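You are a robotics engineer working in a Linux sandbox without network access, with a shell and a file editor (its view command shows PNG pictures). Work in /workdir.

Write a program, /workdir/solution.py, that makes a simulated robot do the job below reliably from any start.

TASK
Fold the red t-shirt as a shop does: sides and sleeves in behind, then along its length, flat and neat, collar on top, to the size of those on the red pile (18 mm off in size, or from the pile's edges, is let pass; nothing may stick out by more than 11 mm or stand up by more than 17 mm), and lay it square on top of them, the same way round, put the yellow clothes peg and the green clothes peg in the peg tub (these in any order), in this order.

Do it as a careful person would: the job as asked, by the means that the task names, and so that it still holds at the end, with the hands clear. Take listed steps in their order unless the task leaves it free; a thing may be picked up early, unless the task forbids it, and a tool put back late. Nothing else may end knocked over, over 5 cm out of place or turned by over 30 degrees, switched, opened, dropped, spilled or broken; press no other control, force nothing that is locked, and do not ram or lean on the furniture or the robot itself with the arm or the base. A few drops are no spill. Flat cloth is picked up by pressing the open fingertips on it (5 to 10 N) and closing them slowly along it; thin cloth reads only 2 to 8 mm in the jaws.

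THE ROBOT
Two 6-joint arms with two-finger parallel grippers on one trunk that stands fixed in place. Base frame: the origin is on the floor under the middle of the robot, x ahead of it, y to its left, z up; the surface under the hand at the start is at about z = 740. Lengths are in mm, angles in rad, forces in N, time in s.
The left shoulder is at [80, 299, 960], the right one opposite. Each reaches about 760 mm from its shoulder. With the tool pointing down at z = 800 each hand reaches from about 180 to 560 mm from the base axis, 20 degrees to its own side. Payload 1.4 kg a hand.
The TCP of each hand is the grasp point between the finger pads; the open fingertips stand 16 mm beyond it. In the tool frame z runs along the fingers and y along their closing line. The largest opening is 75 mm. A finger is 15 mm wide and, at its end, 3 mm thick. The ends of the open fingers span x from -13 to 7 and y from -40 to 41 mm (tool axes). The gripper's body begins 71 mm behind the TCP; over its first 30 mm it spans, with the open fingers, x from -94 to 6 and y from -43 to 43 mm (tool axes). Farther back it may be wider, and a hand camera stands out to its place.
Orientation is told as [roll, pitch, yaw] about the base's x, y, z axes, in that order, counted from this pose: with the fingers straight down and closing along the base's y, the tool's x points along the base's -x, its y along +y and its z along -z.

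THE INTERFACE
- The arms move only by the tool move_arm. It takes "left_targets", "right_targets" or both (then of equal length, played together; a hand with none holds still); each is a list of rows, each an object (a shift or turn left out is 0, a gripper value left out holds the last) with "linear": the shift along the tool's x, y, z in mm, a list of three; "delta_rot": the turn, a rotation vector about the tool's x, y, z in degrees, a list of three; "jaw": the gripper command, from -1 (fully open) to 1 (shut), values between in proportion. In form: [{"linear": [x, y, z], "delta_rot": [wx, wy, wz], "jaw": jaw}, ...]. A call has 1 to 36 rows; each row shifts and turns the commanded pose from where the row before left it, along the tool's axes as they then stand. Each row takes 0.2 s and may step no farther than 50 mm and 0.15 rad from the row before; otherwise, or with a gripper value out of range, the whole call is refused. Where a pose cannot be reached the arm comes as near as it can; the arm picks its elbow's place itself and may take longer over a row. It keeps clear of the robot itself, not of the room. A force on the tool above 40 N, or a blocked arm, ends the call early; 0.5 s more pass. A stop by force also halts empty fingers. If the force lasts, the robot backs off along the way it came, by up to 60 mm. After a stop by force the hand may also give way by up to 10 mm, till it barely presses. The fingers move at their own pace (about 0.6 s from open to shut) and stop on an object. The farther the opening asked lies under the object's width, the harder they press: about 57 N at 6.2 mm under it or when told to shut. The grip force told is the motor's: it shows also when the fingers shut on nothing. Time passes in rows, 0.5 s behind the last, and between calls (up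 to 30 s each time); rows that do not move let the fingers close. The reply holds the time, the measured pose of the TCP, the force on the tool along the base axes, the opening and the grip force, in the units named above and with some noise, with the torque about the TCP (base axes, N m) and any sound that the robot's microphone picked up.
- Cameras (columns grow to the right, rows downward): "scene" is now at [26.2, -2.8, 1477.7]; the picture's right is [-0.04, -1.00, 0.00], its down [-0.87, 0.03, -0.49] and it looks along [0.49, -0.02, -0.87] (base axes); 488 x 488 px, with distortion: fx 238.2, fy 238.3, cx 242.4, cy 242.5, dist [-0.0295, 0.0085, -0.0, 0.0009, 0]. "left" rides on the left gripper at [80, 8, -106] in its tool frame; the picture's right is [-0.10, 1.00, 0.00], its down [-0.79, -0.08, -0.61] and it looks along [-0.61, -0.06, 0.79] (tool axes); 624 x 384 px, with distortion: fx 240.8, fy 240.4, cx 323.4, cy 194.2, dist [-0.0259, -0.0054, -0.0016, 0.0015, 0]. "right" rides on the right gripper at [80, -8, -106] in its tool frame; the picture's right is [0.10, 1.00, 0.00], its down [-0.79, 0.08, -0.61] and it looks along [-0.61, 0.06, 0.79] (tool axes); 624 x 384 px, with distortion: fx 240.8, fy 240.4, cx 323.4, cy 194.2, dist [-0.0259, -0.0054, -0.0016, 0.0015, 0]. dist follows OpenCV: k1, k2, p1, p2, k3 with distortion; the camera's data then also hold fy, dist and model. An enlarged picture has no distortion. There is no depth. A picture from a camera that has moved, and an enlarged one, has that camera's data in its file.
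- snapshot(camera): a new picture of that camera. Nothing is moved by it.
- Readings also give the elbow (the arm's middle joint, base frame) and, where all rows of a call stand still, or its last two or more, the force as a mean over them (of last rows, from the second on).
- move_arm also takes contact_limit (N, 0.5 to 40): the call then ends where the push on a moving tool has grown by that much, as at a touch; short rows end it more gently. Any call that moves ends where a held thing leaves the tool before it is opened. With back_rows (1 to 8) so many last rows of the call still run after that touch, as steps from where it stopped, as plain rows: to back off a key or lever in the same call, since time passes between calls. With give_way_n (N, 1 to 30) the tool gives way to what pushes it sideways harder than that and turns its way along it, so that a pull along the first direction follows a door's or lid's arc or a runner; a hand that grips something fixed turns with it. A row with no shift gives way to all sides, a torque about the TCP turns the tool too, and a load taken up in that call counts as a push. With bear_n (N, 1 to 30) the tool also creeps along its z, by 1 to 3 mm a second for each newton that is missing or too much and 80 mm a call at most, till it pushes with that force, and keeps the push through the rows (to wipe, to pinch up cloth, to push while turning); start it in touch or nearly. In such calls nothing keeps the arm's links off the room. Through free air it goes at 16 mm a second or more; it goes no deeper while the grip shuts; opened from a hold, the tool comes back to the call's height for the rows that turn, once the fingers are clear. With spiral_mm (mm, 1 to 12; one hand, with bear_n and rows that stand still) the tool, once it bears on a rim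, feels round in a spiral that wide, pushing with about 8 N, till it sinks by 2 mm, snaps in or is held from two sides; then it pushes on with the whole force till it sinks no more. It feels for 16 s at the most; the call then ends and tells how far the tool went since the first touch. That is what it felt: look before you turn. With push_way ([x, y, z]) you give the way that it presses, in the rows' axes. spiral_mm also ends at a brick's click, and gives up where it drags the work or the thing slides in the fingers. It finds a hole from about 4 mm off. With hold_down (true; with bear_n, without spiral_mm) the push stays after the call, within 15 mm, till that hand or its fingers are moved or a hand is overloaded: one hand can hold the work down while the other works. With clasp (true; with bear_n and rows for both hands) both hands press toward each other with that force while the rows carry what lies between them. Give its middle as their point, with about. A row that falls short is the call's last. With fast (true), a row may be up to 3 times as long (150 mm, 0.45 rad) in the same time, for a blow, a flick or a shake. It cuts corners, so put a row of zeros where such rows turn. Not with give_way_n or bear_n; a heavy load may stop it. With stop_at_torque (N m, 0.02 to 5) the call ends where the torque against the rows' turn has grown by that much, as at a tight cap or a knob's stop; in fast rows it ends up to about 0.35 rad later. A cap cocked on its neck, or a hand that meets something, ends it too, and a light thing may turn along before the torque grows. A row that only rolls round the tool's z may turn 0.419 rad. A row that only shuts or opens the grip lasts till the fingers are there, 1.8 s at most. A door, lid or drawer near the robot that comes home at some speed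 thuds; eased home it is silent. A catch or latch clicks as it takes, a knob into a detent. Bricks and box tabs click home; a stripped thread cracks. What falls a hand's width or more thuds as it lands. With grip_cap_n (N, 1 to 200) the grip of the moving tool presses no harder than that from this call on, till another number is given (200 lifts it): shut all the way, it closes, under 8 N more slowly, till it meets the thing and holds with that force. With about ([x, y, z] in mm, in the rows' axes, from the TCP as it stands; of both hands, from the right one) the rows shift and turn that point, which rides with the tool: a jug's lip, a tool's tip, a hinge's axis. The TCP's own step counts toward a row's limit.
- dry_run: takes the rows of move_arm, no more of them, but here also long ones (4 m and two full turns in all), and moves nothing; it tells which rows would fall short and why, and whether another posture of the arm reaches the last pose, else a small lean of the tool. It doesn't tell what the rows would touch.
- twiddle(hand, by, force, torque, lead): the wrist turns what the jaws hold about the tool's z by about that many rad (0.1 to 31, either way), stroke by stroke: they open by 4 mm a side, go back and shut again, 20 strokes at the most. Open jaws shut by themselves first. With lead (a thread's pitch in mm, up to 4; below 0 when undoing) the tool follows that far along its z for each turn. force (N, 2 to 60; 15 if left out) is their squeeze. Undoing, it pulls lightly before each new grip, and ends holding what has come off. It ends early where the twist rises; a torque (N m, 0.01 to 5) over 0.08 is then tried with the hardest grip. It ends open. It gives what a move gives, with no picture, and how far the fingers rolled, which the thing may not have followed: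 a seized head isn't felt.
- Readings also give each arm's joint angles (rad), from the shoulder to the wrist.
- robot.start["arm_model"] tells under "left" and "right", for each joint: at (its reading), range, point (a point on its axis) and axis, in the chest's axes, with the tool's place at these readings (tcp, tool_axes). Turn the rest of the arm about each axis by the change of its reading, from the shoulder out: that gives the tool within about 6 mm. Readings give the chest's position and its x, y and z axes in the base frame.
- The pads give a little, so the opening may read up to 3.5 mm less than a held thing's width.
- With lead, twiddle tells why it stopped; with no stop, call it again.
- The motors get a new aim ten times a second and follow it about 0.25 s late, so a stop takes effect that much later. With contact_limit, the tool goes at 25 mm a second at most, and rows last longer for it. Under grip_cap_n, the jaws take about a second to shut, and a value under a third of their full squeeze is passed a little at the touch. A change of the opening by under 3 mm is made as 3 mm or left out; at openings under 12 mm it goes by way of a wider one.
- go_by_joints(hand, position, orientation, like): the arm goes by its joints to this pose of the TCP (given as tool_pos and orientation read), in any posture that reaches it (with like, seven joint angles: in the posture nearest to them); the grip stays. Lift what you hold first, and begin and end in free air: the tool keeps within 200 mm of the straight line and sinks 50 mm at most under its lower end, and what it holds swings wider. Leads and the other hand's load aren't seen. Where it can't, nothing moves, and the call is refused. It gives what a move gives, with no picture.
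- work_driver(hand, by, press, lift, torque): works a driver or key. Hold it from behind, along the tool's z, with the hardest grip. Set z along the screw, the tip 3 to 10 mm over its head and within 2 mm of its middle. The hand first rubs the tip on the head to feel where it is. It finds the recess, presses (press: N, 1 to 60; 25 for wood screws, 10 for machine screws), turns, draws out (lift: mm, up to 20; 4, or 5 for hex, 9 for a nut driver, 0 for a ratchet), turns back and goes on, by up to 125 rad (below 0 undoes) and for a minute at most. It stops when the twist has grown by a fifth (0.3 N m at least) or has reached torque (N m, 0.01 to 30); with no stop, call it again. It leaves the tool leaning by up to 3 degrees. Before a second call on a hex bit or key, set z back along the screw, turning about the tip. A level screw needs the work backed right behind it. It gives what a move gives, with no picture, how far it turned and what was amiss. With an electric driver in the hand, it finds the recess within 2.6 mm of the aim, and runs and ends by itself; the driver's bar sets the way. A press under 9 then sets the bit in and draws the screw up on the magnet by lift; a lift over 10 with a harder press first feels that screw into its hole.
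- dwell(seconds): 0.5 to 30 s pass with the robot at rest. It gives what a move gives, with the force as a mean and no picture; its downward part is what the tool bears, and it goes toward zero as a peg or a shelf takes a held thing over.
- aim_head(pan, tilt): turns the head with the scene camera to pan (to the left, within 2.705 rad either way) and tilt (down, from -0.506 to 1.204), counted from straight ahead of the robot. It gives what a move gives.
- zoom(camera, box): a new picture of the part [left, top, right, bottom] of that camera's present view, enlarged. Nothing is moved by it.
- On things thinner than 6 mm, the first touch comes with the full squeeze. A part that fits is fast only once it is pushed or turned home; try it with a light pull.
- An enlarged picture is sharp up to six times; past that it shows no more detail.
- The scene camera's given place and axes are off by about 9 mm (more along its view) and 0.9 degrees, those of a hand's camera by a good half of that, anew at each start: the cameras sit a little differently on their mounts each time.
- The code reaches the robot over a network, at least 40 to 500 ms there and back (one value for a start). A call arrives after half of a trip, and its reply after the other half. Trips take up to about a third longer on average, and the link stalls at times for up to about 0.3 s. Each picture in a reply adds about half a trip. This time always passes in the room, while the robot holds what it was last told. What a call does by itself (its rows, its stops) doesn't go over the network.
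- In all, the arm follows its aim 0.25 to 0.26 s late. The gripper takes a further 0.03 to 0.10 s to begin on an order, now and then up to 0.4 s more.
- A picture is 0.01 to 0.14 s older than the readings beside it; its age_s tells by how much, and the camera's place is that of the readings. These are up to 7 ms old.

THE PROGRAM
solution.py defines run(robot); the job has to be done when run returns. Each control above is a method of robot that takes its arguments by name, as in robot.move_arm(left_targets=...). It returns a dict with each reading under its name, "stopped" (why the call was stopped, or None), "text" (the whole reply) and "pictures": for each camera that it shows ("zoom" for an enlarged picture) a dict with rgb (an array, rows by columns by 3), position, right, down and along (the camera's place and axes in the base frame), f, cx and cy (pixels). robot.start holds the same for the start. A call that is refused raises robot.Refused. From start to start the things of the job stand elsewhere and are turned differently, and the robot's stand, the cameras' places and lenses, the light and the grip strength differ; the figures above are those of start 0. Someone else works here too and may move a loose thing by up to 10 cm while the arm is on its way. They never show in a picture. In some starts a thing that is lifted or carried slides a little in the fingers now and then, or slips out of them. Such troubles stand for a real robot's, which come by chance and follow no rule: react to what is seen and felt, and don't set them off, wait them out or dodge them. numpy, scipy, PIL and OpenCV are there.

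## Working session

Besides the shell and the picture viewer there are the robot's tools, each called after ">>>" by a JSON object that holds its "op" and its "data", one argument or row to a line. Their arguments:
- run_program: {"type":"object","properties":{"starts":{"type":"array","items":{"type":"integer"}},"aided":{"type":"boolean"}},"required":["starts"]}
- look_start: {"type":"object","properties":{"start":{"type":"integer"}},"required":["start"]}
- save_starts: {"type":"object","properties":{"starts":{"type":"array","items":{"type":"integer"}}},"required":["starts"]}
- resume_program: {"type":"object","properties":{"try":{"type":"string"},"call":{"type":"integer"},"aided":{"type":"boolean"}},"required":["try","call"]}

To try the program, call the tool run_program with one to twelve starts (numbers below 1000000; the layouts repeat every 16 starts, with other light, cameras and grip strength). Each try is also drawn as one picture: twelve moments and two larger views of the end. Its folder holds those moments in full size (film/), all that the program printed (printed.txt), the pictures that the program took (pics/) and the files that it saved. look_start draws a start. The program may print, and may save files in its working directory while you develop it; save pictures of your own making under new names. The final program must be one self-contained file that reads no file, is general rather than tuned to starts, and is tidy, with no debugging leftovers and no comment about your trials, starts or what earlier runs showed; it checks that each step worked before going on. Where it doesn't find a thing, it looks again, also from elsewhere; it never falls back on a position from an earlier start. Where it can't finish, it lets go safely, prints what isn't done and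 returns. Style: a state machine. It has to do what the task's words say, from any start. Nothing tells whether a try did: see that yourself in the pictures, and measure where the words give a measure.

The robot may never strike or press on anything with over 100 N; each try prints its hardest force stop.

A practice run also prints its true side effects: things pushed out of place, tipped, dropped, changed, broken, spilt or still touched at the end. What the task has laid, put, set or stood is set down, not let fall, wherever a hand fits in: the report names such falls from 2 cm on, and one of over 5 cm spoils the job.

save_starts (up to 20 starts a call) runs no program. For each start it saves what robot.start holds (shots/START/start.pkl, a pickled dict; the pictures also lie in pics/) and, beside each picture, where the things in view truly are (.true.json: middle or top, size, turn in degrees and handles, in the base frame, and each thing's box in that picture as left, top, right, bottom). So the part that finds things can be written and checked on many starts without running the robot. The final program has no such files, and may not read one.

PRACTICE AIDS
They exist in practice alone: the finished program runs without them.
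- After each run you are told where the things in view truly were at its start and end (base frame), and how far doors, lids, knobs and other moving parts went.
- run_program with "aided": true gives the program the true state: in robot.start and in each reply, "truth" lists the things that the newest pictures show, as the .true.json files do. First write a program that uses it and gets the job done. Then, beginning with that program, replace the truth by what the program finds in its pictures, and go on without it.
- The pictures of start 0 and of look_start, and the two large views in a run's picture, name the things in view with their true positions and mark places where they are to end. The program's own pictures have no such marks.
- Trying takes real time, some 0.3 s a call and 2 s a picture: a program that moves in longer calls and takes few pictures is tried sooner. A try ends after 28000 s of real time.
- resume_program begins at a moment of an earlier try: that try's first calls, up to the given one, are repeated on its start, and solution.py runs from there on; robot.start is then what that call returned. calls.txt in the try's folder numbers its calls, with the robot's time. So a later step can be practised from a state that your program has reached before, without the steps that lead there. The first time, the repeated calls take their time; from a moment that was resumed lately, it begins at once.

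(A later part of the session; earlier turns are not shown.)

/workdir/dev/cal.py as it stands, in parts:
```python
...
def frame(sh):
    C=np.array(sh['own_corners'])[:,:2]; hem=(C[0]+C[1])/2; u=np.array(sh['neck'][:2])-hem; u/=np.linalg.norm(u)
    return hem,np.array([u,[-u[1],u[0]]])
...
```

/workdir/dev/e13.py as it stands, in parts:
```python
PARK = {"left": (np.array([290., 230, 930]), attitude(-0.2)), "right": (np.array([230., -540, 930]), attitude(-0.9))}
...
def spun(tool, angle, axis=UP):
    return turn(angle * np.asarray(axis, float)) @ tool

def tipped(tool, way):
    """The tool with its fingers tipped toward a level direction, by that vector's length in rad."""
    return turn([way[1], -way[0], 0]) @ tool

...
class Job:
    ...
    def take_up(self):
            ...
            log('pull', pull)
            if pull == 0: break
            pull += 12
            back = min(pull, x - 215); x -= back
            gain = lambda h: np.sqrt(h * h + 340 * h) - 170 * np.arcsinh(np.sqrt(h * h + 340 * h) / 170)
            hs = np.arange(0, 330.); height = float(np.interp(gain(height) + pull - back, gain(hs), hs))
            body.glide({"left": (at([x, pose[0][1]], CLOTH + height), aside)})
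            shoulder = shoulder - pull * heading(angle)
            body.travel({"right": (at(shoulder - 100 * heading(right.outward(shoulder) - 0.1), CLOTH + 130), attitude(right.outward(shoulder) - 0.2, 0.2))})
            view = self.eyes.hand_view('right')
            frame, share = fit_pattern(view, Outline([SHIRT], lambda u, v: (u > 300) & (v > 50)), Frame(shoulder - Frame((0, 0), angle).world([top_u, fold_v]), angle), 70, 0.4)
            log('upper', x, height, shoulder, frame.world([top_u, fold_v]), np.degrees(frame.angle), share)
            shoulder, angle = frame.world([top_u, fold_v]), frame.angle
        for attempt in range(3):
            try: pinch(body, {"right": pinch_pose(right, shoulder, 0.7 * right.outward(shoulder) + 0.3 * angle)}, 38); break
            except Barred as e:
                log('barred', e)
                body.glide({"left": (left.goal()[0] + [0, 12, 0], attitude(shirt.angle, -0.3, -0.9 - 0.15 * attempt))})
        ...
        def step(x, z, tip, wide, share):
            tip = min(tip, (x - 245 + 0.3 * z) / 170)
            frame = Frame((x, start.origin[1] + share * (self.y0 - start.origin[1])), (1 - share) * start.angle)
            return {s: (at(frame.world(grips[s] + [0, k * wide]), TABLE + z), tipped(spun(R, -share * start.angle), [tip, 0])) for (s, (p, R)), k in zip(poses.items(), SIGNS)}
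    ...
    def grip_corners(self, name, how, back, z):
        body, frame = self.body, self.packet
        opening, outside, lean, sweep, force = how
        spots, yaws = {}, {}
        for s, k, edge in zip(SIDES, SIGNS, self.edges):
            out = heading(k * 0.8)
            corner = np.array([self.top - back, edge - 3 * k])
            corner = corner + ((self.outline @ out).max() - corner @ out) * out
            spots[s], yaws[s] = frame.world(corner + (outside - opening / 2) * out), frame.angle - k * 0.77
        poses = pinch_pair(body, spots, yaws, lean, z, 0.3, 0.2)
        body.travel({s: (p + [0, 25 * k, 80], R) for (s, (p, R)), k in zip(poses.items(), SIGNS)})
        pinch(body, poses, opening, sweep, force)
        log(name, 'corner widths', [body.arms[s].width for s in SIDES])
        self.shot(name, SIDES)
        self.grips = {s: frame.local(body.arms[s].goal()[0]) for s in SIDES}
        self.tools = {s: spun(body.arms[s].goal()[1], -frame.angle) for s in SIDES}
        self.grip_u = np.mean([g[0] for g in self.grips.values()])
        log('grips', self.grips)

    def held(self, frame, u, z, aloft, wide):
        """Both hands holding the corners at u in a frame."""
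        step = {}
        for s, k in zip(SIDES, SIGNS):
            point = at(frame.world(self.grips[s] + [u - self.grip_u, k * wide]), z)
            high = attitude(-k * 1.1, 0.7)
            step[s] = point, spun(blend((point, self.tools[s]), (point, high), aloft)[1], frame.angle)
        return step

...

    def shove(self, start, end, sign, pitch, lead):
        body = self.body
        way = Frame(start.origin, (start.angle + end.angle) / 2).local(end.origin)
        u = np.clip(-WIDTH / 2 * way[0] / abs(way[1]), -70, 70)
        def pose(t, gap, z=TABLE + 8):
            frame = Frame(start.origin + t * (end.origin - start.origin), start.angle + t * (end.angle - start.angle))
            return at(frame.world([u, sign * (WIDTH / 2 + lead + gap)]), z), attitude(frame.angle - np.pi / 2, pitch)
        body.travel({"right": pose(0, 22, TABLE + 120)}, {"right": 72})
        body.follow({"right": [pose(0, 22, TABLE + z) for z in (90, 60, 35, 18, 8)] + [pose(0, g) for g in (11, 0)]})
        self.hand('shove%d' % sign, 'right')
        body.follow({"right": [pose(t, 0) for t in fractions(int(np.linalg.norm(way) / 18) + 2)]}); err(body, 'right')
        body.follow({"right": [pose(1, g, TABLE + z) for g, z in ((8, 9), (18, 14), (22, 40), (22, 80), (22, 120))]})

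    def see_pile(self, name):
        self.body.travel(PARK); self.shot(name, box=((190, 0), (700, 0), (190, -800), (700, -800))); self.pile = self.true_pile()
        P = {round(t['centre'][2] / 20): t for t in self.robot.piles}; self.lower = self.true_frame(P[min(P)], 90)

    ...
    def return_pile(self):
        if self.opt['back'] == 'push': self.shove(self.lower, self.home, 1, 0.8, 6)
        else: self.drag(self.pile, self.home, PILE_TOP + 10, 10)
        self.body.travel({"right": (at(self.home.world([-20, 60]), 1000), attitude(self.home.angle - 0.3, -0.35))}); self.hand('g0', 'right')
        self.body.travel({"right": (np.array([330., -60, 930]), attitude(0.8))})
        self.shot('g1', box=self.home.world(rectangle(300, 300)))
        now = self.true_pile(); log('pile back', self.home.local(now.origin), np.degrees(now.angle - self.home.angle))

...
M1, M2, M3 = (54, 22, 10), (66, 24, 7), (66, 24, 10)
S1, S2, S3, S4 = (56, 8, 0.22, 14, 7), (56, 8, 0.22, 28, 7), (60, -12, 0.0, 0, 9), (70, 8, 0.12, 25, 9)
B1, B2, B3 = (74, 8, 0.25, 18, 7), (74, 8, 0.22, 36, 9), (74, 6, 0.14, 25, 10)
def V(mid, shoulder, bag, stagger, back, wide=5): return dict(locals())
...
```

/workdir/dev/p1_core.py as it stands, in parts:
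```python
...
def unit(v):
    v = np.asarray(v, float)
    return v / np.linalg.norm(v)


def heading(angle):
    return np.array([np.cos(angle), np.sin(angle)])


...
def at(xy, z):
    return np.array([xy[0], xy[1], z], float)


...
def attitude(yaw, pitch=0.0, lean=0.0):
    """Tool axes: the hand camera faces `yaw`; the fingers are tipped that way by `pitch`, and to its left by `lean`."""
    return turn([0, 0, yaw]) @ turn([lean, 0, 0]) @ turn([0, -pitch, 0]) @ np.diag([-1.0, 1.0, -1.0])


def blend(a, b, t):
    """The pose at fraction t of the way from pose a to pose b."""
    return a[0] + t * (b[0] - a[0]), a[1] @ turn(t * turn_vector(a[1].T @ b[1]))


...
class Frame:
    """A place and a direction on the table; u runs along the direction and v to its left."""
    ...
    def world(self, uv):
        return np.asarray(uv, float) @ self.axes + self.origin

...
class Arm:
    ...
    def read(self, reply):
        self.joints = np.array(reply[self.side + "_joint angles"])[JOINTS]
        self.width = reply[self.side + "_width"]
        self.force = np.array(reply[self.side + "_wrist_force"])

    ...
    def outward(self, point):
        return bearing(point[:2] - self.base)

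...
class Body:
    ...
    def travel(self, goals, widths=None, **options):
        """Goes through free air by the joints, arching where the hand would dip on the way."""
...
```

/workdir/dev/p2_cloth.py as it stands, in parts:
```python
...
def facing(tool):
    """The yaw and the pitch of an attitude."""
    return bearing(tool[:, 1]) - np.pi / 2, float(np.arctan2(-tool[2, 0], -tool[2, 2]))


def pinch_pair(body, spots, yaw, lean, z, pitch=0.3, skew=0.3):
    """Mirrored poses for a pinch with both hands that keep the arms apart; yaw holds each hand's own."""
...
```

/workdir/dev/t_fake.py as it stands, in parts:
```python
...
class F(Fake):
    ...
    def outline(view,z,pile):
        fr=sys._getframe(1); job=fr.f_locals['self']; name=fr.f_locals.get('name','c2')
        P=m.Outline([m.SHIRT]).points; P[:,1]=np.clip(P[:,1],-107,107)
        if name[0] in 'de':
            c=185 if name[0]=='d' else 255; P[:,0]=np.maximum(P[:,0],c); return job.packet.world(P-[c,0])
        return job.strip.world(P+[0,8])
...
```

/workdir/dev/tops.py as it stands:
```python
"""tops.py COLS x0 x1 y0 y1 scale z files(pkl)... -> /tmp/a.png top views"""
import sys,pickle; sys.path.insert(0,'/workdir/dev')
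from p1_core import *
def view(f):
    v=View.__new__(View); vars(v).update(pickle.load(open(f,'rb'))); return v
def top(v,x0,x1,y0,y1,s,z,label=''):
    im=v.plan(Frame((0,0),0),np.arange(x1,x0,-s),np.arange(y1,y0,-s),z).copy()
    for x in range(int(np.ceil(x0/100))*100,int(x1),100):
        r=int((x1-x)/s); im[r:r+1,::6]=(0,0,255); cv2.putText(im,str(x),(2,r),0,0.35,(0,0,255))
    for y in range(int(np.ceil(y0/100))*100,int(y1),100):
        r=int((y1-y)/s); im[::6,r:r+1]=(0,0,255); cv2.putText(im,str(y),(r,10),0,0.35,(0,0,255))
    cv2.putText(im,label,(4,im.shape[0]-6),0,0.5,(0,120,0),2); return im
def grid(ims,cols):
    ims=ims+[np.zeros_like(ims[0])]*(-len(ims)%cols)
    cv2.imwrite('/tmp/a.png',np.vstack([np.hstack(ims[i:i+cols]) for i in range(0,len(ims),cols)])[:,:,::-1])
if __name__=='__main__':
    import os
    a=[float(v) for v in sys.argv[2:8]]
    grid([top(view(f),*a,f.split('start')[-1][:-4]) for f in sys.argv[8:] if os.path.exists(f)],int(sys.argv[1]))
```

```bash
cd /workdir && python3 - <<'E'
s=open('dev/e13.py').read()
s=s.replace("""            high = attitude(-k * 1.1, 0.7)
            step[s] = point, spun(blend((point, self.tools[s]), (point, high), aloft)[1], frame.angle)
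""","""            out = self.body.arms[s].outward(point)
            yaw = np.clip(frame.angle - k * 1.2, out - 1.1, out + 1.1)
            high = tipped(attitude(yaw), np.array([0.15, -k * 0.6]) @ frame.axes)
            low = spun(self.tools[s], frame.angle)
            low = spun(low, np.clip(facing(low)[0], out - 1.3, out + 1.3) - facing(low)[0])
            step[s] = blend((point, low), (point, high), aloft)
""")
s=s.replace("opening, outside, lean, sweep, force = how","opening, outside, lean, sweep, force, slant = how")
s=s.replace("""            out = heading(k * 0.8)
            corner = np.array([self.top - back, edge - 3 * k])
            corner = corner + ((self.outline @ out).max() - corner @ out) * out
            spots[s], yaws[s] = frame.world(corner + (outside - opening / 2) * out), frame.angle - k * 0.77
        poses = pinch_pair(body, spots, yaws, lean, z, 0.3, 0.2)""","""            out = heading(k * slant)
            corner = np.array([self.top - back, edge - k * np.interp(slant, [0, 0.8], [22, 2])])
            near = self.outline[np.abs((self.outline - corner) @ heading(k * slant + np.pi / 2)) < 14]
            corner = corner + ((near @ out).max() - corner @ out) * out
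            spots[s], yaws[s] = frame.world(corner + (outside - opening / 2) * out), frame.angle - k * (np.pi / 2 - slant)
        poses = pinch_pair(body, spots, yaws, lean, z, 0.3 + (slant > 0.5) * sweep / 100, 0.2)""")
s=s.replace("S1, S2, S3, S4 = (56, 8, 0.22, 14, 7), (56, 8, 0.22, 28, 7), (60, -12, 0.0, 0, 9), (70, 8, 0.12, 25, 9)","S1, S2, S3, S4 = (56, 8, 0.22, 14, 7, 0.8), (56, 8, 0.22, 26, 7, 0.7), (60, -10, 0.0, 0, 9, 0.7), (70, 8, 0.12, 18, 9, 0.7)")
s=s.replace("B1, B2, B3 = (74, 8, 0.25, 18, 7), (74, 8, 0.22, 36, 9), (74, 6, 0.14, 25, 10)","B1, B2, B3 = (74, 8, 0.25, 18, 7, 0.7), (74, 8, 0.22, 34, 9, 0.25), (74, 6, 0.14, 18, 10, 0.25)")
open('dev/e13.py','w').write(s)
E
cat dev/p1_core.py dev/p2_cloth.py dev/devlog.py dev/e13.py > solution.py; LIM=14 python3 dev/t_fake.py 0 1 2 3 4 5 6 7 8 9 12 15 2>&1 | grep -v "take_up"| tail -90; grep -v "^  #\|truth\|closed" /tmp/f/log.txt | sed -n '/===== stack/,/===== setup/p' | head -40 | cut -c1-170
```

```text
0
trouble in return_pile the right hand cannot reach [ 301. -220.  860.]
t 169.29999999999913
1
trouble in return_pile the right hand cannot reach [ 313. -218.  860.]
t 167.6999999999992
2
t 200.89999999999768
3
trouble in return_pile the right hand cannot reach [ 296. -221.  860.]
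t 171.49999999999903
4
trouble in return_pile the right hand cannot reach [ 307. -232.  860.]
t 171.49999999999903
5
trouble in return_pile the right hand cannot reach [ 298. -237.  860.]
t 185.69999999999837
6
trouble in return_pile the right hand cannot reach [ 287. -222.  860.]
t 168.09999999999917
7
t 195.69999999999794
8
t 181.89999999999856
9
trouble in return_pile the right hand cannot reach [ 307. -219.  860.]
t 169.89999999999912
12
   gap 11 right cam plate 15 20 drag:1190 fetch_pile:1217
trouble in return_pile the right hand cannot reach [ 586. -546. 1000.]
t 186.09999999999835
15
trouble in return_pile the right hand cannot reach [ 322. -220.  860.]
t 169.69999999999914
===== stack 129
pinch left [438.3 -32.8 746.9] [-49.9  28.6]
pinch right [ 438.3 -187.2  746.9] [49.9 28.6]
f1 corner widths [3, 3]
grips {'left': array([191.8,  65.6]), 'right': array([191.7, -65.6])}
left at [ 216.2 -297.3  998.7] err [-0.1  0.1 -0. ] w 3 tool z [ 25.2 -67.  -69.9]
right at [ 236.  -437.2  998.7] err [-0.   0.1 -0. ] w 3 tool z [ 39.5  31.6 -86.3]
left at [ 391.2 -272.7  793. ] err [-0.1  0.   0. ] w 3 tool z [ 27.8 -59.7 -75.3]
right at [ 410.9 -412.5  793.1] err [-0.1  0.1  0.1] w 3 tool z [  8.1  52.  -85. ]
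piles [([np.float64(332.0), np.float64(-352.4724795794554), 771], np.float64(-81.97859086816848))]
===== return_pile 161
trouble the right hand cannot reach [ 301. -220.  860.]
{'mid': (66, 24, 7), 'shoulder': (56, 8, 0.22, 26, 7, 0.7), 'bag': (74, 8, 0.22, 34, 9, 0.25), 'stagger': 0, 'back': 'push', 'wide': 5}
===== setup 0
===== stack 124
pinch left [432.  -28.  745.6] [-75.7  17.2]
pinch right [ 432.  -192.   745.6] [75.7 17.2]
f1 corner widths [3, 3]
grips {'left': array([166.4,  73.7]), 'right': array([166.4, -73.5])}
left at [ 215.1 -289.1  973.6] err [-0.1  0.2  0.1] w 3 tool z [ 23.9 -61.7 -75. ]
right at [ 237.3 -445.2  973.5] err [ 0.  -0.   0.1] w 3 tool z [ 29.9  38.2 -87.5]
left at [ 365.  -267.9  793.3] err [-0.   0.2  0.2] w 3 tool z [  7.8 -64.7 -75.9]
right at [ 387.2 -424.   793.2] err [0.  0.  0.1] w 3 tool z [  0.7  36.1 -93.2]
piles [([np.float64(332.0), np.float64(-352.4724795794554), 771], np.float64(-81.97859086816848))]
===== return_pile 156
trouble the right hand cannot reach [ 313. -218.  860.]
{'mid': (66, 24, 10), 'shoulder': (60, -10, 0.0, 0, 9, 0.7), 'bag': (74, 6, 0.14, 18, 10, 0.25), 'stagger': 0, 'back': 'drag', 'wide': 5}
===== setup 0
===== stack 145
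pinch left [436.3 -28.5 745.6] [-75.7  17.2]
pinch right [ 436.3 -191.5  745.6] [75.7 17.2]
f1 corner widths [3, 3]
grips {'left': array([179.9,  77.2]), 'right': array([179.9, -77. ])}
left at [ 227.2 -285.7  986.8] err [-0.   0.1 -0.1] w 3 tool z [ 24.6 -63.8 -73. ]
right at [ 250.1 -448.6  987. ] err [-0.  0.  0.] w 3 tool z [ 34.3  35.5 -86.9]
left at [ 390.5 -262.6  792.9] err [-0.   0.2 -0.1] w 3 tool z [ 16.7 -62.6 -76.2]
right at [ 413.4 -425.6  793.1] err [-0.   0.   0.1] w 3 tool z [  6.1  31.8 -94.6]
piles [([np.float64(344.5), np.float64(-352.4724795794554), 771], np.float64(-81.97859086816848))]
===== return_pile 177
pressed [-27.1   5.2 -14.9] [0.2 0.8 0.3]
```

```bash
cd /workdir && python3 - <<'E'
s=open('dev/e13.py').read()
a=s.index('    def shove('); b=s.index('    def see_pile')
blk=s[a:b].replace('def shove(self, start, end, sign, pitch, lead)','def shove(self, start, end, sign, pitch, lead, side="right")').replace('{"right":','{side:').replace("'right')","side)")
s=s[:a]+blk+s[b:]
s=s.replace("""        if self.opt['back'] == 'push': self.shove(self.lower, self.home, 1, 0.8, 6)
""","""        if self.opt['back'] == 'push':
            t = min(1, 95 / np.linalg.norm(self.home.origin - self.lower.origin))
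            mid = Frame(self.lower.origin + t * (self.home.origin - self.lower.origin), self.lower.angle + t * (self.home.angle - self.lower.angle))
            self.shove(self.lower, mid, 1, 0.8, 6, 'left'); self.body.travel({"left": PARK["left"]})
            if t < 1: self.shove(mid, self.home, 1, 0.8, 6)
""")
s=s.replace("""(at(self.home.world([-20, 60]), 1000), attitude(self.home.angle - 0.3, -0.35))""","""(at(self.right.base + min(480, np.linalg.norm(self.home.origin - self.right.base)) * unit(self.home.origin - self.right.base), 950), attitude(self.home.angle - 0.3, -0.2))""")
open('dev/e13.py','w').write(s)
E
cat dev/p1_core.py dev/p2_cloth.py dev/devlog.py dev/e13.py > solution.py; LIM=14 python3 dev/t_fake.py 0 1 2 3 4 5 6 7 8 9 12 15 2>&1 | grep -v "take_up"| tail -90
```

```text
0
t 202.39999999999756
1
t 201.1999999999976
2
t 200.6999999999977
3
t 206.39999999999736
4
t 206.79999999999734
5
t 220.7999999999967
6
t 203.39999999999748
7
t 195.69999999999794
8
t 181.89999999999856
9
t 201.59999999999764
12
   gap 11 right cam plate 15 20 drag:1190 fetch_pile:1217
t 192.09999999999806
15
t 201.9999999999976
```

>>> {"op": "run_program", "data": {
  "starts": [0,1,2,3,4,5,6,7,8,9,12,15],
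  "aided": true
}}

```text
start 0: the program ran to its end; ended at 199 s after 165 calls; force stops 0; side effects: ts tee is still touched; picture: runs/025_start0/film.png
truly, at the start (base frame, mm): red t-shirt middle [457.0, -104.0, 742.0], its own corners (two of the hem, then the upper outer ends) [[197.0, 78.0, 742.0], [197.0, -286.0, 743.0], [584.0, -378.0, 742.0], [584.0, 170.0, 742.0]], the middle of its top edge [681.0, -104.0, 742.0], 100% lying open; yellow clothes peg middle [304.0, 363.0, 748.0], turned 162.0 degrees; tub top [435.0, 290.0, 744.0], turned -90.0 degrees; green clothes peg middle [339.0, 225.0, 748.0], turned -67.0 degrees; peg tub middle [435.0, 290.0, 760.0], turned -90.0 degrees
truly, at the end (base frame, mm): red t-shirt middle [307.0, -103.0, 861.0], its own corners (two of the hem, then the upper outer ends) [[454.0, -44.0, 749.0], [430.0, -180.0, 747.0], [321.0, -170.0, 877.0], [330.0, -1.0, 858.0]], the middle of its top edge [334.0, -101.0, 991.0], 23% lying open; yellow clothes peg middle [304.0, 363.0, 748.0], turned 162.0 degrees; tub top [435.0, 290.0, 744.0], turned -90.0 degrees; green clothes peg middle [339.0, 225.0, 748.0], turned -67.0 degrees; peg tub middle [435.0, 290.0, 760.0], turned -90.0 degrees; folded red t-shirt middle [363.0, -525.0, 771.0], turned -91.0 degrees
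trouble in roll right hand would fall short: row 6, 7 (row 6: the arm would meet the robot's body; short by 7.0 mm and 0.0 rad; no clear posture reaches the last pose from here; it does with the tool turned by [-0.22
t 198.4

start 1: the program ran to its end; ended at 260 s after 202 calls; force stops 0; side effects: ts pile was pushed out of place; ts tee is still touched; picture: runs/025_start1/film.png
truly, at the start (base frame, mm): red t-shirt middle [448.0, -185.0, 742.0], its own corners (two of the hem, then the upper outer ends) [[186.0, -6.0, 742.0], [191.0, -371.0, 743.0], [578.0, -458.0, 742.0], [571.0, 91.0, 742.0]], the middle of its top edge [672.0, -182.0, 742.0], 100% lying open; yellow clothes peg middle [345.0, 145.0, 748.0], turned -109.0 degrees; tub top [435.0, 190.0, 744.0], turned -90.0 degrees; green clothes peg middle [238.0, 128.0, 748.0], turned 124.0 degrees; peg tub middle [435.0, 190.0, 760.0], turned -90.0 degrees
truly, at the end (base frame, mm): red t-shirt middle [251.0, -131.0, 808.0], its own corners (two of the hem, then the upper outer ends) [[266.0, -69.0, 963.0], [310.0, -209.0, 974.0], [239.0, -201.0, 781.0], [248.0, -89.0, 757.0]], the middle of its top edge [209.0, -148.0, 760.0], 16% lying open; yellow clothes peg middle [345.0, 145.0, 748.0], turned -109.0 degrees; green clothes peg middle [238.0, 128.0, 748.0], turned 124.0 degrees; folded red t-shirt middle [320.0, -336.0, 771.0], turned -76.0 degrees; folded red t-shirt middle [332.0, -363.0, 750.0], turned -80.0 degrees; peg tub middle [435.0, 190.0, 760.0], turned -90.0 degrees
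trouble in stack left hand would fall short: row 9 (row 9: the arm would meet the other arm; short by 4.0 mm and 0.017 rad; no clear posture reaches the last pose from here; it does with the tool turned by [-0.122, 0.
t 258.5

start 2: the program ran to its end; ended at 267 s after 176 calls; force stops 0; side effects: ts tee is still touched; picture: runs/025_start2/film.png
truly, at the start (base frame, mm): red t-shirt middle [507.0, -250.0, 742.0], its own corners (two of the hem, then the upper outer ends) [[242.0, -75.0, 742.0], [253.0, -439.0, 743.0], [641.0, -521.0, 742.0], [626.0, 28.0, 742.0]], the middle of its top edge [731.0, -244.0, 742.0], 100% lying open; yellow clothes peg middle [382.0, 193.0, 748.0], turned 110.0 degrees; tub top [485.0, 140.0, 744.0], turned -90.0 degrees; green clothes peg middle [364.0, -13.0, 748.0], turned -179.0 degrees; peg tub middle [485.0, 140.0, 760.0], turned -90.0 degrees
truly, at the end (base frame, mm): red t-shirt middle [300.0, -86.0, 878.0], its own corners (two of the hem, then the upper outer ends) [[466.0, -33.0, 751.0], [405.0, -178.0, 749.0], [272.0, -99.0, 932.0], [297.0, -75.0, 919.0]], the middle of its top edge [318.0, -101.0, 1038.0], 23% lying open; yellow clothes peg middle [382.0, 193.0, 748.0], turned 110.0 degrees; tub top [485.0, 140.0, 744.0], turned -90.0 degrees; green clothes peg middle [364.0, 60.0, 748.0], turned -178.0 degrees; peg tub middle [485.0, 140.0, 760.0], turned -90.0 degrees
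trouble in roll right hand would fall short: row 6 (row 6: the arm would meet the robot's body; short by 15.0 mm and 0.0 rad; no clear posture reaches the last pose from here; it does with the tool turned by [-0.227,
t 263.4

start 3: the program ran to its end; ended at 192 s after 160 calls; force stops 0; side effects: ts tee is still touched; picture: runs/025_start3/film.png
truly, at the start (base frame, mm): red t-shirt middle [494.0, -245.0, 742.0], its own corners (two of the hem, then the upper outer ends) [[234.0, -63.0, 742.0], [234.0, -427.0, 743.0], [621.0, -520.0, 743.0], [621.0, 29.0, 743.0]], the middle of its top edge [718.0, -245.0, 742.0], 100% lying open; yellow clothes peg middle [335.0, 137.0, 748.0], turned -81.0 degrees; tub top [485.0, 140.0, 744.0], turned -90.0 degrees; green clothes peg middle [342.0, 43.0, 748.0], turned -178.0 degrees; peg tub middle [485.0, 140.0, 760.0], turned -90.0 degrees
truly, at the end (base frame, mm): red t-shirt middle [302.0, -113.0, 863.0], its own corners (two of the hem, then the upper outer ends) [[456.0, -44.0, 749.0], [421.0, -216.0, 752.0], [299.0, -123.0, 904.0], [304.0, -79.0, 863.0]], the middle of its top edge [334.0, -104.0, 993.0], 23% lying open; yellow clothes peg middle [335.0, 137.0, 748.0], turned -81.0 degrees; tub top [485.0, 140.0, 744.0], turned -90.0 degrees; green clothes peg middle [342.0, 43.0, 748.0], turned -178.0 degrees; peg tub middle [485.0, 140.0, 760.0], turned -90.0 degrees
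trouble in roll right hand would fall short: row 6, 7 (row 6: the arm would meet the robot's body; short by 9.0 mm and 0.0 rad; no clear posture reaches the last pose from here; it does with the tool turned by [-0.22
t 190.9

start 4: the program ran to its end; ended at 260 s after 222 calls; force stops 1, the hardest at 40 N; side effects: ts pile was pushed out of place; ts tee is still touched; picture: runs/025_start4/film.png
truly, at the start (base frame, mm): red t-shirt middle [494.0, -295.0, 742.0], its own corners (two of the hem, then the upper outer ends) [[234.0, -113.0, 742.0], [234.0, -477.0, 743.0], [621.0, -569.0, 743.0], [621.0, -21.0, 743.0]], the middle of its top edge [718.0, -295.0, 742.0], 100% lying open; yellow clothes peg middle [322.0, 144.0, 748.0], turned -77.0 degrees; tub top [485.0, 90.0, 744.0], turned -90.0 degrees; green clothes peg middle [310.0, 54.0, 748.0], turned -146.0 degrees; peg tub middle [485.0, 90.0, 760.0], turned -90.0 degrees
truly, at the end (base frame, mm): red t-shirt middle [338.0, -458.0, 794.0], its own corners (two of the hem, then the upper outer ends) [[458.0, -376.0, 798.0], [474.0, -501.0, 783.0], [302.0, -556.0, 791.0], [248.0, -379.0, 778.0]], the middle of its top edge [440.0, -417.0, 794.0], 27% lying open; yellow clothes peg middle [322.0, 144.0, 748.0], turned -77.0 degrees; tub top [485.0, 90.0, 744.0], turned -90.0 degrees; folded red t-shirt middle [348.0, -455.0, 750.0], turned -84.0 degrees; folded red t-shirt middle [341.0, -468.0, 771.0], turned -85.0 degrees
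trouble in return_pile stopped in row 8 (left hand): the force on the tool passed its limit at 40 N (the readings are from after the stop); the commanded pose is now the measured one
t 260.1

start 5: the program ran to its end; ended at 330 s after 261 calls; force stops 1, the hardest at 40 N; side effects: ts pile was pushed out of place; ts tee is still touched; picture: runs/025_start5/film.png
truly, at the start (base frame, mm): red t-shirt middle [524.0, -289.0, 742.0], its own corners (two of the hem, then the upper outer ends) [[270.0, -99.0, 742.0], [259.0, -464.0, 743.0], [642.0, -567.0, 743.0], [659.0, -19.0, 742.0]], the middle of its top edge [748.0, -296.0, 742.0], 100% lying open; yellow clothes peg middle [337.0, 168.0, 748.0], turned -113.0 degrees; tub top [535.0, 90.0, 744.0], turned -90.0 degrees; green clothes peg middle [391.0, 12.0, 748.0], turned 108.0 degrees; peg tub middle [535.0, 90.0, 760.0], turned -90.0 degrees
truly, at the end (base frame, mm): red t-shirt middle [381.0, -588.0, 783.0], its own corners (two of the hem, then the upper outer ends) [[499.0, -555.0, 783.0], [403.0, -482.0, 749.0], [341.0, -702.0, 754.0], [423.0, -511.0, 769.0]], the middle of its top edge [504.0, -666.0, 783.0], 33% lying open; yellow clothes peg middle [337.0, 168.0, 748.0], turned -113.0 degrees; tub top [535.0, 90.0, 744.0], turned -90.0 degrees; green clothes peg middle [390.0, 39.0, 748.0], turned 179.0 degrees; folded red t-shirt middle [403.0, -619.0, 750.0], turned -108.0 degrees; folded red t-shirt middle [392.0, -626.0, 771.0], turned -110.0 degrees; peg tub middle [535.0, 90.0, 760.0], turned -90.0 degrees
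trouble in return_pile stopped in row 12 (right hand): the force on the tool passed its limit at 40 N (the readings are from after the stop); the commanded pose is now the measured one
t 329.6

start 6: the program ran to its end; ended at 220 s after 155 calls; force stops 0; side effects: ts tee is still touched; picture: runs/025_start6/film.png
truly, at the start (base frame, mm): red t-shirt middle [444.0, -245.0, 742.0], its own corners (two of the hem, then the upper outer ends) [[184.0, -63.0, 742.0], [184.0, -427.0, 743.0], [571.0, -520.0, 743.0], [571.0, 29.0, 743.0]], the middle of its top edge [668.0, -245.0, 742.0], 100% lying open; yellow clothes peg middle [217.0, 217.0, 748.0], turned -1.0 degrees; tub top [435.0, 140.0, 744.0], turned -90.0 degrees; green clothes peg middle [281.0, 74.0, 748.0], turned 4.0 degrees; peg tub middle [435.0, 140.0, 760.0], turned -90.0 degrees
truly, at the end (base frame, mm): red t-shirt middle [314.0, -105.0, 883.0], its own corners (two of the hem, then the upper outer ends) [[459.0, -59.0, 756.0], [432.0, -179.0, 749.0], [294.0, -99.0, 926.0], [320.0, -100.0, 930.0]], the middle of its top edge [339.0, -115.0, 996.0], 21% lying open; yellow clothes peg middle [217.0, 217.0, 748.0], turned -1.0 degrees; tub top [435.0, 140.0, 744.0], turned -90.0 degrees; green clothes peg middle [281.0, 74.0, 748.0], turned 4.0 degrees; peg tub middle [435.0, 140.0, 760.0], turned -90.0 degrees
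trouble in roll right hand would fall short: row 6, 7 (row 6: the arm would meet the robot's body; short by 12.0 mm and 0.0 rad; no clear posture reaches the last pose from here; it does with the tool turned by [-0.0
t 217.4

start 7: the program ran to its end; ended at 209 s after 155 calls; force stops 0; side effects: ts tee is still touched; picture: runs/025_start7/film.png
truly, at the start (base frame, mm): red t-shirt middle [459.0, -194.0, 742.0], its own corners (two of the hem, then the upper outer ends) [[196.0, -17.0, 742.0], [203.0, -382.0, 743.0], [591.0, -466.0, 743.0], [580.0, 83.0, 742.0]], the middle of its top edge [683.0, -189.0, 742.0], 100% lying open; yellow clothes peg middle [282.0, 242.0, 748.0], turned 173.0 degrees; tub top [435.0, 190.0, 744.0], turned -90.0 degrees; green clothes peg middle [350.0, 44.0, 748.0], turned -141.0 degrees; peg tub middle [435.0, 190.0, 760.0], turned -90.0 degrees
truly, at the end (base frame, mm): red t-shirt middle [310.0, -112.0, 858.0], its own corners (two of the hem, then the upper outer ends) [[466.0, -68.0, 754.0], [427.0, -199.0, 746.0], [348.0, -160.0, 876.0], [312.0, -79.0, 870.0]], the middle of its top edge [332.0, -126.0, 984.0], 22% lying open; yellow clothes peg middle [282.0, 242.0, 748.0], turned 173.0 degrees; tub top [435.0, 190.0, 744.0], turned -90.0 degrees; green clothes peg middle [350.0, 44.0, 748.0], turned -141.0 degrees; peg tub middle [435.0, 190.0, 760.0], turned -90.0 degrees
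trouble in roll right hand would fall short: row 6 (row 6: the arm would meet the robot's body; short by 5.0 mm and 0.0 rad; no clear posture reaches the last pose from here; it does with the tool turned by [-0.227, 
t 207.3

start 8: the program ran to its end; ended at 269 s after 238 calls; force stops 0; side effects: none; picture: runs/025_start8/film.png
truly, at the start (base frame, mm): red t-shirt middle [494.0, -95.0, 742.0], its own corners (two of the hem, then the upper outer ends) [[234.0, 87.0, 742.0], [234.0, -277.0, 743.0], [621.0, -370.0, 743.0], [621.0, 179.0, 743.0]], the middle of its top edge [718.0, -95.0, 742.0], 100% lying open; yellow clothes peg middle [362.0, 314.0, 748.0], turned 3.0 degrees; tub top [485.0, 290.0, 744.0], turned -90.0 degrees; green clothes peg middle [265.0, 125.0, 748.0], turned 168.0 degrees; peg tub middle [485.0, 290.0, 760.0], turned -90.0 degrees; folded red t-shirt middle [361.0, -420.0, 771.0], turned -88.0 degrees
truly, at the end (base frame, mm): red t-shirt middle [351.0, -427.0, 796.0], its own corners (two of the hem, then the upper outer ends) [[427.0, -333.0, 787.0], [469.0, -494.0, 790.0], [362.0, -492.0, 800.0], [268.0, -322.0, 753.0]], the middle of its top edge [456.0, -408.0, 784.0], 26% lying open; yellow clothes peg middle [362.0, 314.0, 748.0], turned 3.0 degrees; tub top [485.0, 290.0, 744.0], turned -90.0 degrees; green clothes peg middle [265.0, 125.0, 748.0], turned 168.0 degrees; peg tub middle [485.0, 290.0, 760.0], turned -90.0 degrees; folded red t-shirt middle [366.0, -416.0, 771.0], turned -80.0 degrees; folded red t-shirt middle [369.0, -417.0, 750.0], turned -82.0 degrees
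t 268.5

start 9: the program ran to its end; ended at 215 s after 165 calls; force stops 0; side effects: ts tee is still touched; picture: runs/025_start9/film.png
truly, at the start (base frame, mm): red t-shirt middle [454.0, -89.0, 742.0], its own corners (two of the hem, then the upper outer ends) [[186.0, 82.0, 742.0], [203.0, -283.0, 743.0], [593.0, -357.0, 742.0], [568.0, 191.0, 742.0]], the middle of its top edge [678.0, -79.0, 742.0], 100% lying open; yellow clothes peg middle [219.0, 344.0, 748.0], turned -113.0 degrees; tub top [435.0, 290.0, 744.0], turned -90.0 degrees; green clothes peg middle [264.0, 244.0, 748.0], turned 26.0 degrees; peg tub middle [435.0, 290.0, 760.0], turned -90.0 degrees
truly, at the end (base frame, mm): red t-shirt middle [304.0, -112.0, 845.0], its own corners (two of the hem, then the upper outer ends) [[460.0, -66.0, 752.0], [403.0, -224.0, 743.0], [317.0, -181.0, 844.0], [343.0, -18.0, 846.0]], the middle of its top edge [325.0, -119.0, 964.0], 21% lying open; yellow clothes peg middle [219.0, 344.0, 748.0], turned -113.0 degrees; tub top [435.0, 290.0, 744.0], turned -90.0 degrees; green clothes peg middle [264.0, 244.0, 748.0], turned 26.0 degrees; folded red t-shirt middle [362.0, -474.0, 771.0], turned -77.0 degrees; folded red t-shirt middle [365.0, -475.0, 750.0], turned -80.0 degrees; peg tub middle [435.0, 290.0, 760.0], turned -90.0 degrees
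trouble in roll right hand would fall short: row 6, 7 (row 6: the arm would meet the robot's body; short by 4.0 mm and 0.0 rad; no clear posture reaches the last pose from here; it does with the tool turned by [-0.22
t 213.6

start 12: the program ran to its end; ended at 281 s after 235 calls; force stops 0; side effects: ts pile was pushed out of place; picture: runs/025_start12/film.png
truly, at the start (base frame, mm): red t-shirt middle [544.0, -195.0, 742.0], its own corners (two of the hem, then the upper outer ends) [[284.0, -13.0, 742.0], [284.0, -377.0, 743.0], [671.0, -470.0, 743.0], [671.0, 79.0, 743.0]], the middle of its top edge [768.0, -195.0, 742.0], 100% lying open; yellow clothes peg middle [299.0, 234.0, 748.0], turned 112.0 degrees; tub top [486.0, 226.0, 744.0], turned 57.0 degrees; green clothes peg middle [440.0, 34.0, 748.0], turned 178.0 degrees; peg tub middle [486.0, 226.0, 760.0], turned 57.0 degrees
truly, at the end (base frame, mm): red t-shirt middle [340.0, -367.0, 796.0], its own corners (two of the hem, then the upper outer ends) [[414.0, -251.0, 795.0], [440.0, -400.0, 792.0], [347.0, -356.0, 791.0], [378.0, -367.0, 789.0]], the middle of its top edge [439.0, -367.0, 784.0], 26% lying open; yellow clothes peg middle [299.0, 234.0, 748.0], turned 112.0 degrees; tub top [486.0, 226.0, 744.0], turned 57.0 degrees; green clothes peg middle [422.0, 36.0, 748.0], turned 176.0 degrees; folded red t-shirt middle [352.0, -363.0, 771.0], turned -80.0 degrees; folded red t-shirt middle [355.0, -364.0, 750.0], turned -82.0 degrees; peg tub middle [486.0, 226.0, 760.0], turned 57.0 degrees
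trouble in return_pile right hand would fall short: row 5 (row 5: the arm would meet the robot's body; short by 19.0 mm and 0.07 rad; no clear posture reaches the last pose from here; it does with the tool turned by [-0.244
t 280.4

start 15: the program ran to its end; ended at 201 s after 165 calls; force stops 0; side effects: ts tee is still touched; picture: runs/025_start15/film.png
truly, at the start (base frame, mm): red t-shirt middle [515.0, -94.0, 742.0], its own corners (two of the hem, then the upper outer ends) [[259.0, 93.0, 742.0], [252.0, -272.0, 743.0], [637.0, -371.0, 742.0], [647.0, 178.0, 742.0]], the middle of its top edge [739.0, -98.0, 742.0], 100% lying open; yellow clothes peg middle [366.0, 388.0, 748.0], turned -112.0 degrees; tub top [485.0, 290.0, 744.0], turned -90.0 degrees; green clothes peg middle [297.0, 273.0, 748.0], turned 60.0 degrees; peg tub middle [485.0, 290.0, 760.0], turned -90.0 degrees
truly, at the end (base frame, mm): red t-shirt middle [316.0, -112.0, 853.0], its own corners (two of the hem, then the upper outer ends) [[474.0, -65.0, 750.0], [441.0, -177.0, 751.0], [332.0, -161.0, 852.0], [341.0, -32.0, 851.0]], the middle of its top edge [327.0, -126.0, 965.0], 22% lying open; yellow clothes peg middle [366.0, 388.0, 748.0], turned -112.0 degrees; tub top [485.0, 290.0, 744.0], turned -90.0 degrees; green clothes peg middle [297.0, 273.0, 748.0], turned 60.0 degrees; folded red t-shirt middle [383.0, -491.0, 771.0], turned -86.0 degrees; folded red t-shirt middle [384.0, -497.0, 750.0], turned -89.0 degrees; peg tub middle [485.0, 290.0, 760.0], turned -90.0 degrees
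trouble in roll right hand would fall short: row 6 (row 6: the arm would meet the robot's body; short by 5.0 mm and 0.0 rad; no clear posture reaches the last pose from here; it does with the tool turned by [-0.227, 
t 199.7
```

```bash
cd /workdir; for s in 0 1 2 3 4 5 6 7 8 9 12 15; do echo "== $s $(head -1 runs/025_start$s/log.txt | cut -c1-150)"; grep -h 'tuck widths\|corner widths\|^packet\|hem expected\|^widths' runs/025_start$s/log.txt | sed -E 's/([0-9]\.[0-9])[0-9]+/\1/g' | cut -c1-150; done; python3 dev/tops.py 6 160 760 -280 60 1.9 745 runs/025_start{0,1,2,3,4,5,6,7,8,9,12,15}/r0.pkl && cp /tmp/a.png /tmp/b.png; python3 dev/tops.py 6 260 680 -280 60 1.4 750 runs/025_start{0,1,2,3,4,5,6,7,8,9,12,15}/d0.pkl
```

```text
== 0 {'mid': (54, 22, 10), 'shoulder': (56, 8, 0.22, 14, 7, 0.8), 'bag': (74, 8, 0.25, 18, 7, 0.7), 'stagger': 0, 'back': 'push', 'wide': 5}
widths [217.8 219.1] edges [-111.9  105.8] [ 110.  -110.5] length 487.3 hem [ 220.5 -112.9] hem slope -1.2 angle 0.2
tuck widths [5.9, 5.0]
tuck widths again [5.9, 7.5]
packet d0 [ 283.5 -108.5] -6.1 width 225 slopes [-5.3 -6.8  7.1] edges [ 112.9 -104.8] size [330.  226.8]
hem expected [ 431.1 -124.2]
d1 corner widths [2.9, 5.4]
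== 1 {'mid': (66, 24, 7), 'shoulder': (56, 8, 0.22, 26, 7, 0.7), 'bag': (74, 8, 0.22, 34, 9, 0.25), 'stagger': 0, 'back': 'push', 'wide': 5}
widths [201.7 197. ] edges [-99.7 102.4] [  98.4 -101. ] length 477.0 hem [ 219.  -108.7] hem slope 1.9 angle -0.0
tuck widths [6.5, 7.3]
packet d0 [ 295.  -108.7] 0.5 width 216 slopes [ 2.2 -1.1  2.2] edges [ 100.9 -101. ] size [304.4 228.3]
hem expected [ 459.5 -107.2]
d1 corner widths [3.4, 2.9]
packet e0 [256.9 -67.7] -12.6 width 275 slopes [ -4.  -22.9 -11.5] edges [ 119.8 -111.5] size [260.2 257.6]
f1 corner widths [4.2, 3.6]
== 2 {'mid': (66, 24, 10), 'shoulder': (60, -10, 0.0, 0, 9, 0.7), 'bag': (74, 6, 0.14, 18, 10, 0.25), 'stagger': 0, 'back': 'drag', 'wide': 5}
widths [217.4 224.1] edges [-106.3  110.6] [ 111.4 -110. ] length 491.6 hem [ 211.3 -108. ] hem slope -1.5 angle -1.0
tuck widths [6.5, 4.7]
tuck widths again [6.5, 6.8]
packet d0 [ 276.3 -106.6] -8.7 width 225 slopes [-10.1  -7.5  10.4] edges [ 121.3 -111.4] size [320.8 235.9]
hem expected [ 436.6 -131.3]
d1 corner widths [5.9, 6.5]
== 3 {'mid': (54, 22, 10), 'shoulder': (70, 8, 0.12, 18, 9, 0.7), 'bag': (74, 8, 0.22, 34, 9, 0.25), 'stagger': -15, 'back': 'push', 'wide': 5}
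widths [212.4 222.5] edges [-101.7  110. ] [ 108.6 -110.6] length 491.6 hem [ 212.4 -105.9] hem slope -1.4 angle -0.7
tuck widths [6.7, 4.4]
tuck widths again [6.7, 6.7]
packet d0 [ 288.1 -111.3] -5.6 width 219 slopes [-5.6 -5.6  7.1] edges [ 110.9 -106.9] size [317.4 222.5]
hem expected [ 452.7 -127.5]
d1 corner widths [6.7, 7.8]
== 4 {'mid': (66, 24, 7), 'shoulder': (56, 8, 0.22, 14, 7, 0.8), 'bag': (74, 6, 0.14, 18, 10, 0.25), 'stagger': -15, 'back': 'push', 'wide': 5}
widths [205.7 220. ] edges [-107.7   96.9] [ 106.1 -108.9] length 488.6 hem [ 210.3 -138.4] hem slope -0.7 angle 0.0
tuck widths [7.7, 6.8]
packet d0 [ 290.8 -137.2] -0.8 width 212 slopes [-2.1  0.4  3.7] edges [ 114.1 -111.7] size [320.2 226. ]
hem expected [ 451.1 -139.5]
d1 corner widths [3.2, 3.1]
packet e0 [ 220.7 -118.1] -7.8 width 266 slopes [  0.3 -14.2   8.8] edges [ 108.4 -110.2] size [254.  257.7]
f1 corner widths [6.1, 6.1]
== 5 {'mid': (66, 24, 10), 'shoulder': (56, 8, 0.22, 26, 7, 0.7), 'bag': (74, 8, 0.25, 18, 7, 0.7), 'stagger': 10, 'back': 'push', 'wide': 5}
widths [211.5 201.5] edges [-103.3  108.9] [ 100.7 -103.3] length 487.1 hem [ 243.8 -113.6] hem slope -0.0 angle -3.0
tuck widths [7.7, 5.4]
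tuck widths again [7.7, 7.4]
packet d0 [ 306.3 -121.5] -7.6 width 224 slopes [-10.9  -4.3   7.5] edges [ 127.5 -122.5] size [290.  250.8]
hem expected [ 491.8 -146.2]
d1 corner widths [2.9, 2.9]
packet e0 [260.1 -88.7] -10.8 width 302 slopes [  4.4 -10.8  -8. ] edges [ 119.2 -131.4] size [242.9 288.8]
f1 corner widths [3.5, 5.1]
== 6 {'mid': (54, 22, 10), 'shoulder': (60, -10, 0.0, 0, 9, 0.7), 'bag': (74, 8, 0.25, 18, 7, 0.7), 'stagger': -15, 'back': 'push', 'wide': 5}
widths [201.8 222.5] edges [-96.2 104. ] [ 106.  -109.4] length 498.9 hem [ 209.6 -106.1] hem slope -4.0 angle -0.6
tuck widths [7.5, 4.4]
tuck widths again [7.5, 7.8]
packet d0 [ 283.7 -105.5] -9.6 width 223 slopes [-9.6 -9.7  6.4] edges [ 112.2 -107.8] size [327.6 223.1]
hem expected [ 444.1 -132.6]
d1 corner widths [6.1, 7.0]
== 7 {'mid': (66, 24, 7), 'shoulder': (70, 8, 0.12, 18, 9, 0.7), 'bag': (74, 6, 0.14, 18, 10, 0.25), 'stagger': 10, 'back': 'drag', 'wide': 5}
widths [202.3 211.5] edges [-96.9 104.7] [ 103.8 -104.2] length 497.1 hem [ 210.8 -106.2] hem slope -2.5 angle -1.2
tuck widths [8.5, 4.4]
tuck widths again [8.5, 7.8]
packet d0 [ 282.1 -109.1] -6.1 width 210 slopes [-6.7 -5.5  6.1] edges [ 110.3 -103.3] size [326.8 217. ]
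hem expected [ 442.9 -126.2]
d1 corner widths [4.1, 4.1]
== 8 {'mid': (66, 24, 10), 'shoulder': (56, 8, 0.22, 14, 7, 0.8), 'bag': (74, 8, 0.22, 34, 9, 0.25), 'stagger': 10, 'back': 'drag', 'wide': 5}
widths [211.9 227.9] edges [-101.7  109.1] [ 111. -113.] length 495.2 hem [ 210.8 -106.4] hem slope -0.7 angle -1.4
tuck widths [6.5, 7.6]
packet d0 [ 293.1 -110.5] -1.8 width 227 slopes [-1.7 -2.  -0.9] edges [ 114.4 -111.7] size [326.6 233.7]
hem expected [ 453.9 -115.6]
d1 corner widths [2.5, 3.8]
packet e0 [253.6 -91.5] -8.0 width 262 slopes [-5.5 -6.8 -3.9] edges [ 122.4 -125.4] size [255.1 262.5]
f1 corner widths [7.6, 8.0]
== 9 {'mid': (54, 22, 10), 'shoulder': (56, 8, 0.22, 26, 7, 0.7), 'bag': (74, 6, 0.14, 18, 10, 0.25), 'stagger': -15, 'back': 'push', 'wide': 5}
widths [229.8 209.9] edges [-120.9  110.3] [ 110.5 -108.1] length 484.3 hem [ 215.6 -115.2] hem slope -0.8 angle 0.5
tuck widths [7.5, 5.3]
tuck widths again [7.5, 7.8]
packet d0 [ 283.8 -107.4] -7.0 width 230 slopes [-4.9 -9.2  9.4] edges [ 107.4 -103.4] size [319.  233.6]
hem expected [ 439.5 -126.5]
d1 corner widths [2.9, 2.7]
== 12 {'mid': (66, 24, 7), 'shoulder': (60, -10, 0.0, 0, 9, 0.7), 'bag': (74, 8, 0.22, 34, 9, 0.25), 'stagger': 10, 'back': 'drag', 'wide': 5}
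widths [207.2 209.4] edges [-100.   107.1] [ 103.7 -105.1] length 492.3 hem [250.4 -91.3] hem slope 0.7 angle -5.5
tuck widths [6.5, 4.7]
tuck widths again [6.5, 6.5]
packet d0 [ 293.8 -106.3] -8.8 width 214 slopes [-10.4  -7.2   4.9] edges [ 116.4 -106.8] size [304.7 232.9]
hem expected [ 471.1 -133.7]
d1 corner widths [5.2, 7.5]
packet e0 [249. -86.] -9.0 width 226 slopes [-0.9  0.3 -2.5] edges [ 115.6 -111.4] size [242.6 237.7]
f1 corner widths [8.1, 7.5]
== 15 {'mid': (66, 24, 10), 'shoulder': (70, 8, 0.12, 18, 9, 0.7), 'bag': (74, 8, 0.25, 18, 7, 0.7), 'stagger': 0, 'back': 'push', 'wide': 5}
widths [210.8 213.8] edges [-103.9  106.7] [ 106.5 -108.6] length 488.3 hem [ 207.1 -108.6] hem slope -1.0 angle -0.9
tuck widths [6.7, 4.6]
tuck widths again [6.7, 7.4]
packet d0 [ 282.  -111.9] -6.3 width 221 slopes [-5.  -7.6  8.5] edges [ 109.1 -100.9] size [317.5 221.5]
hem expected [ 445.4 -129.9]
d1 corner widths [3.9, 5.1]
```

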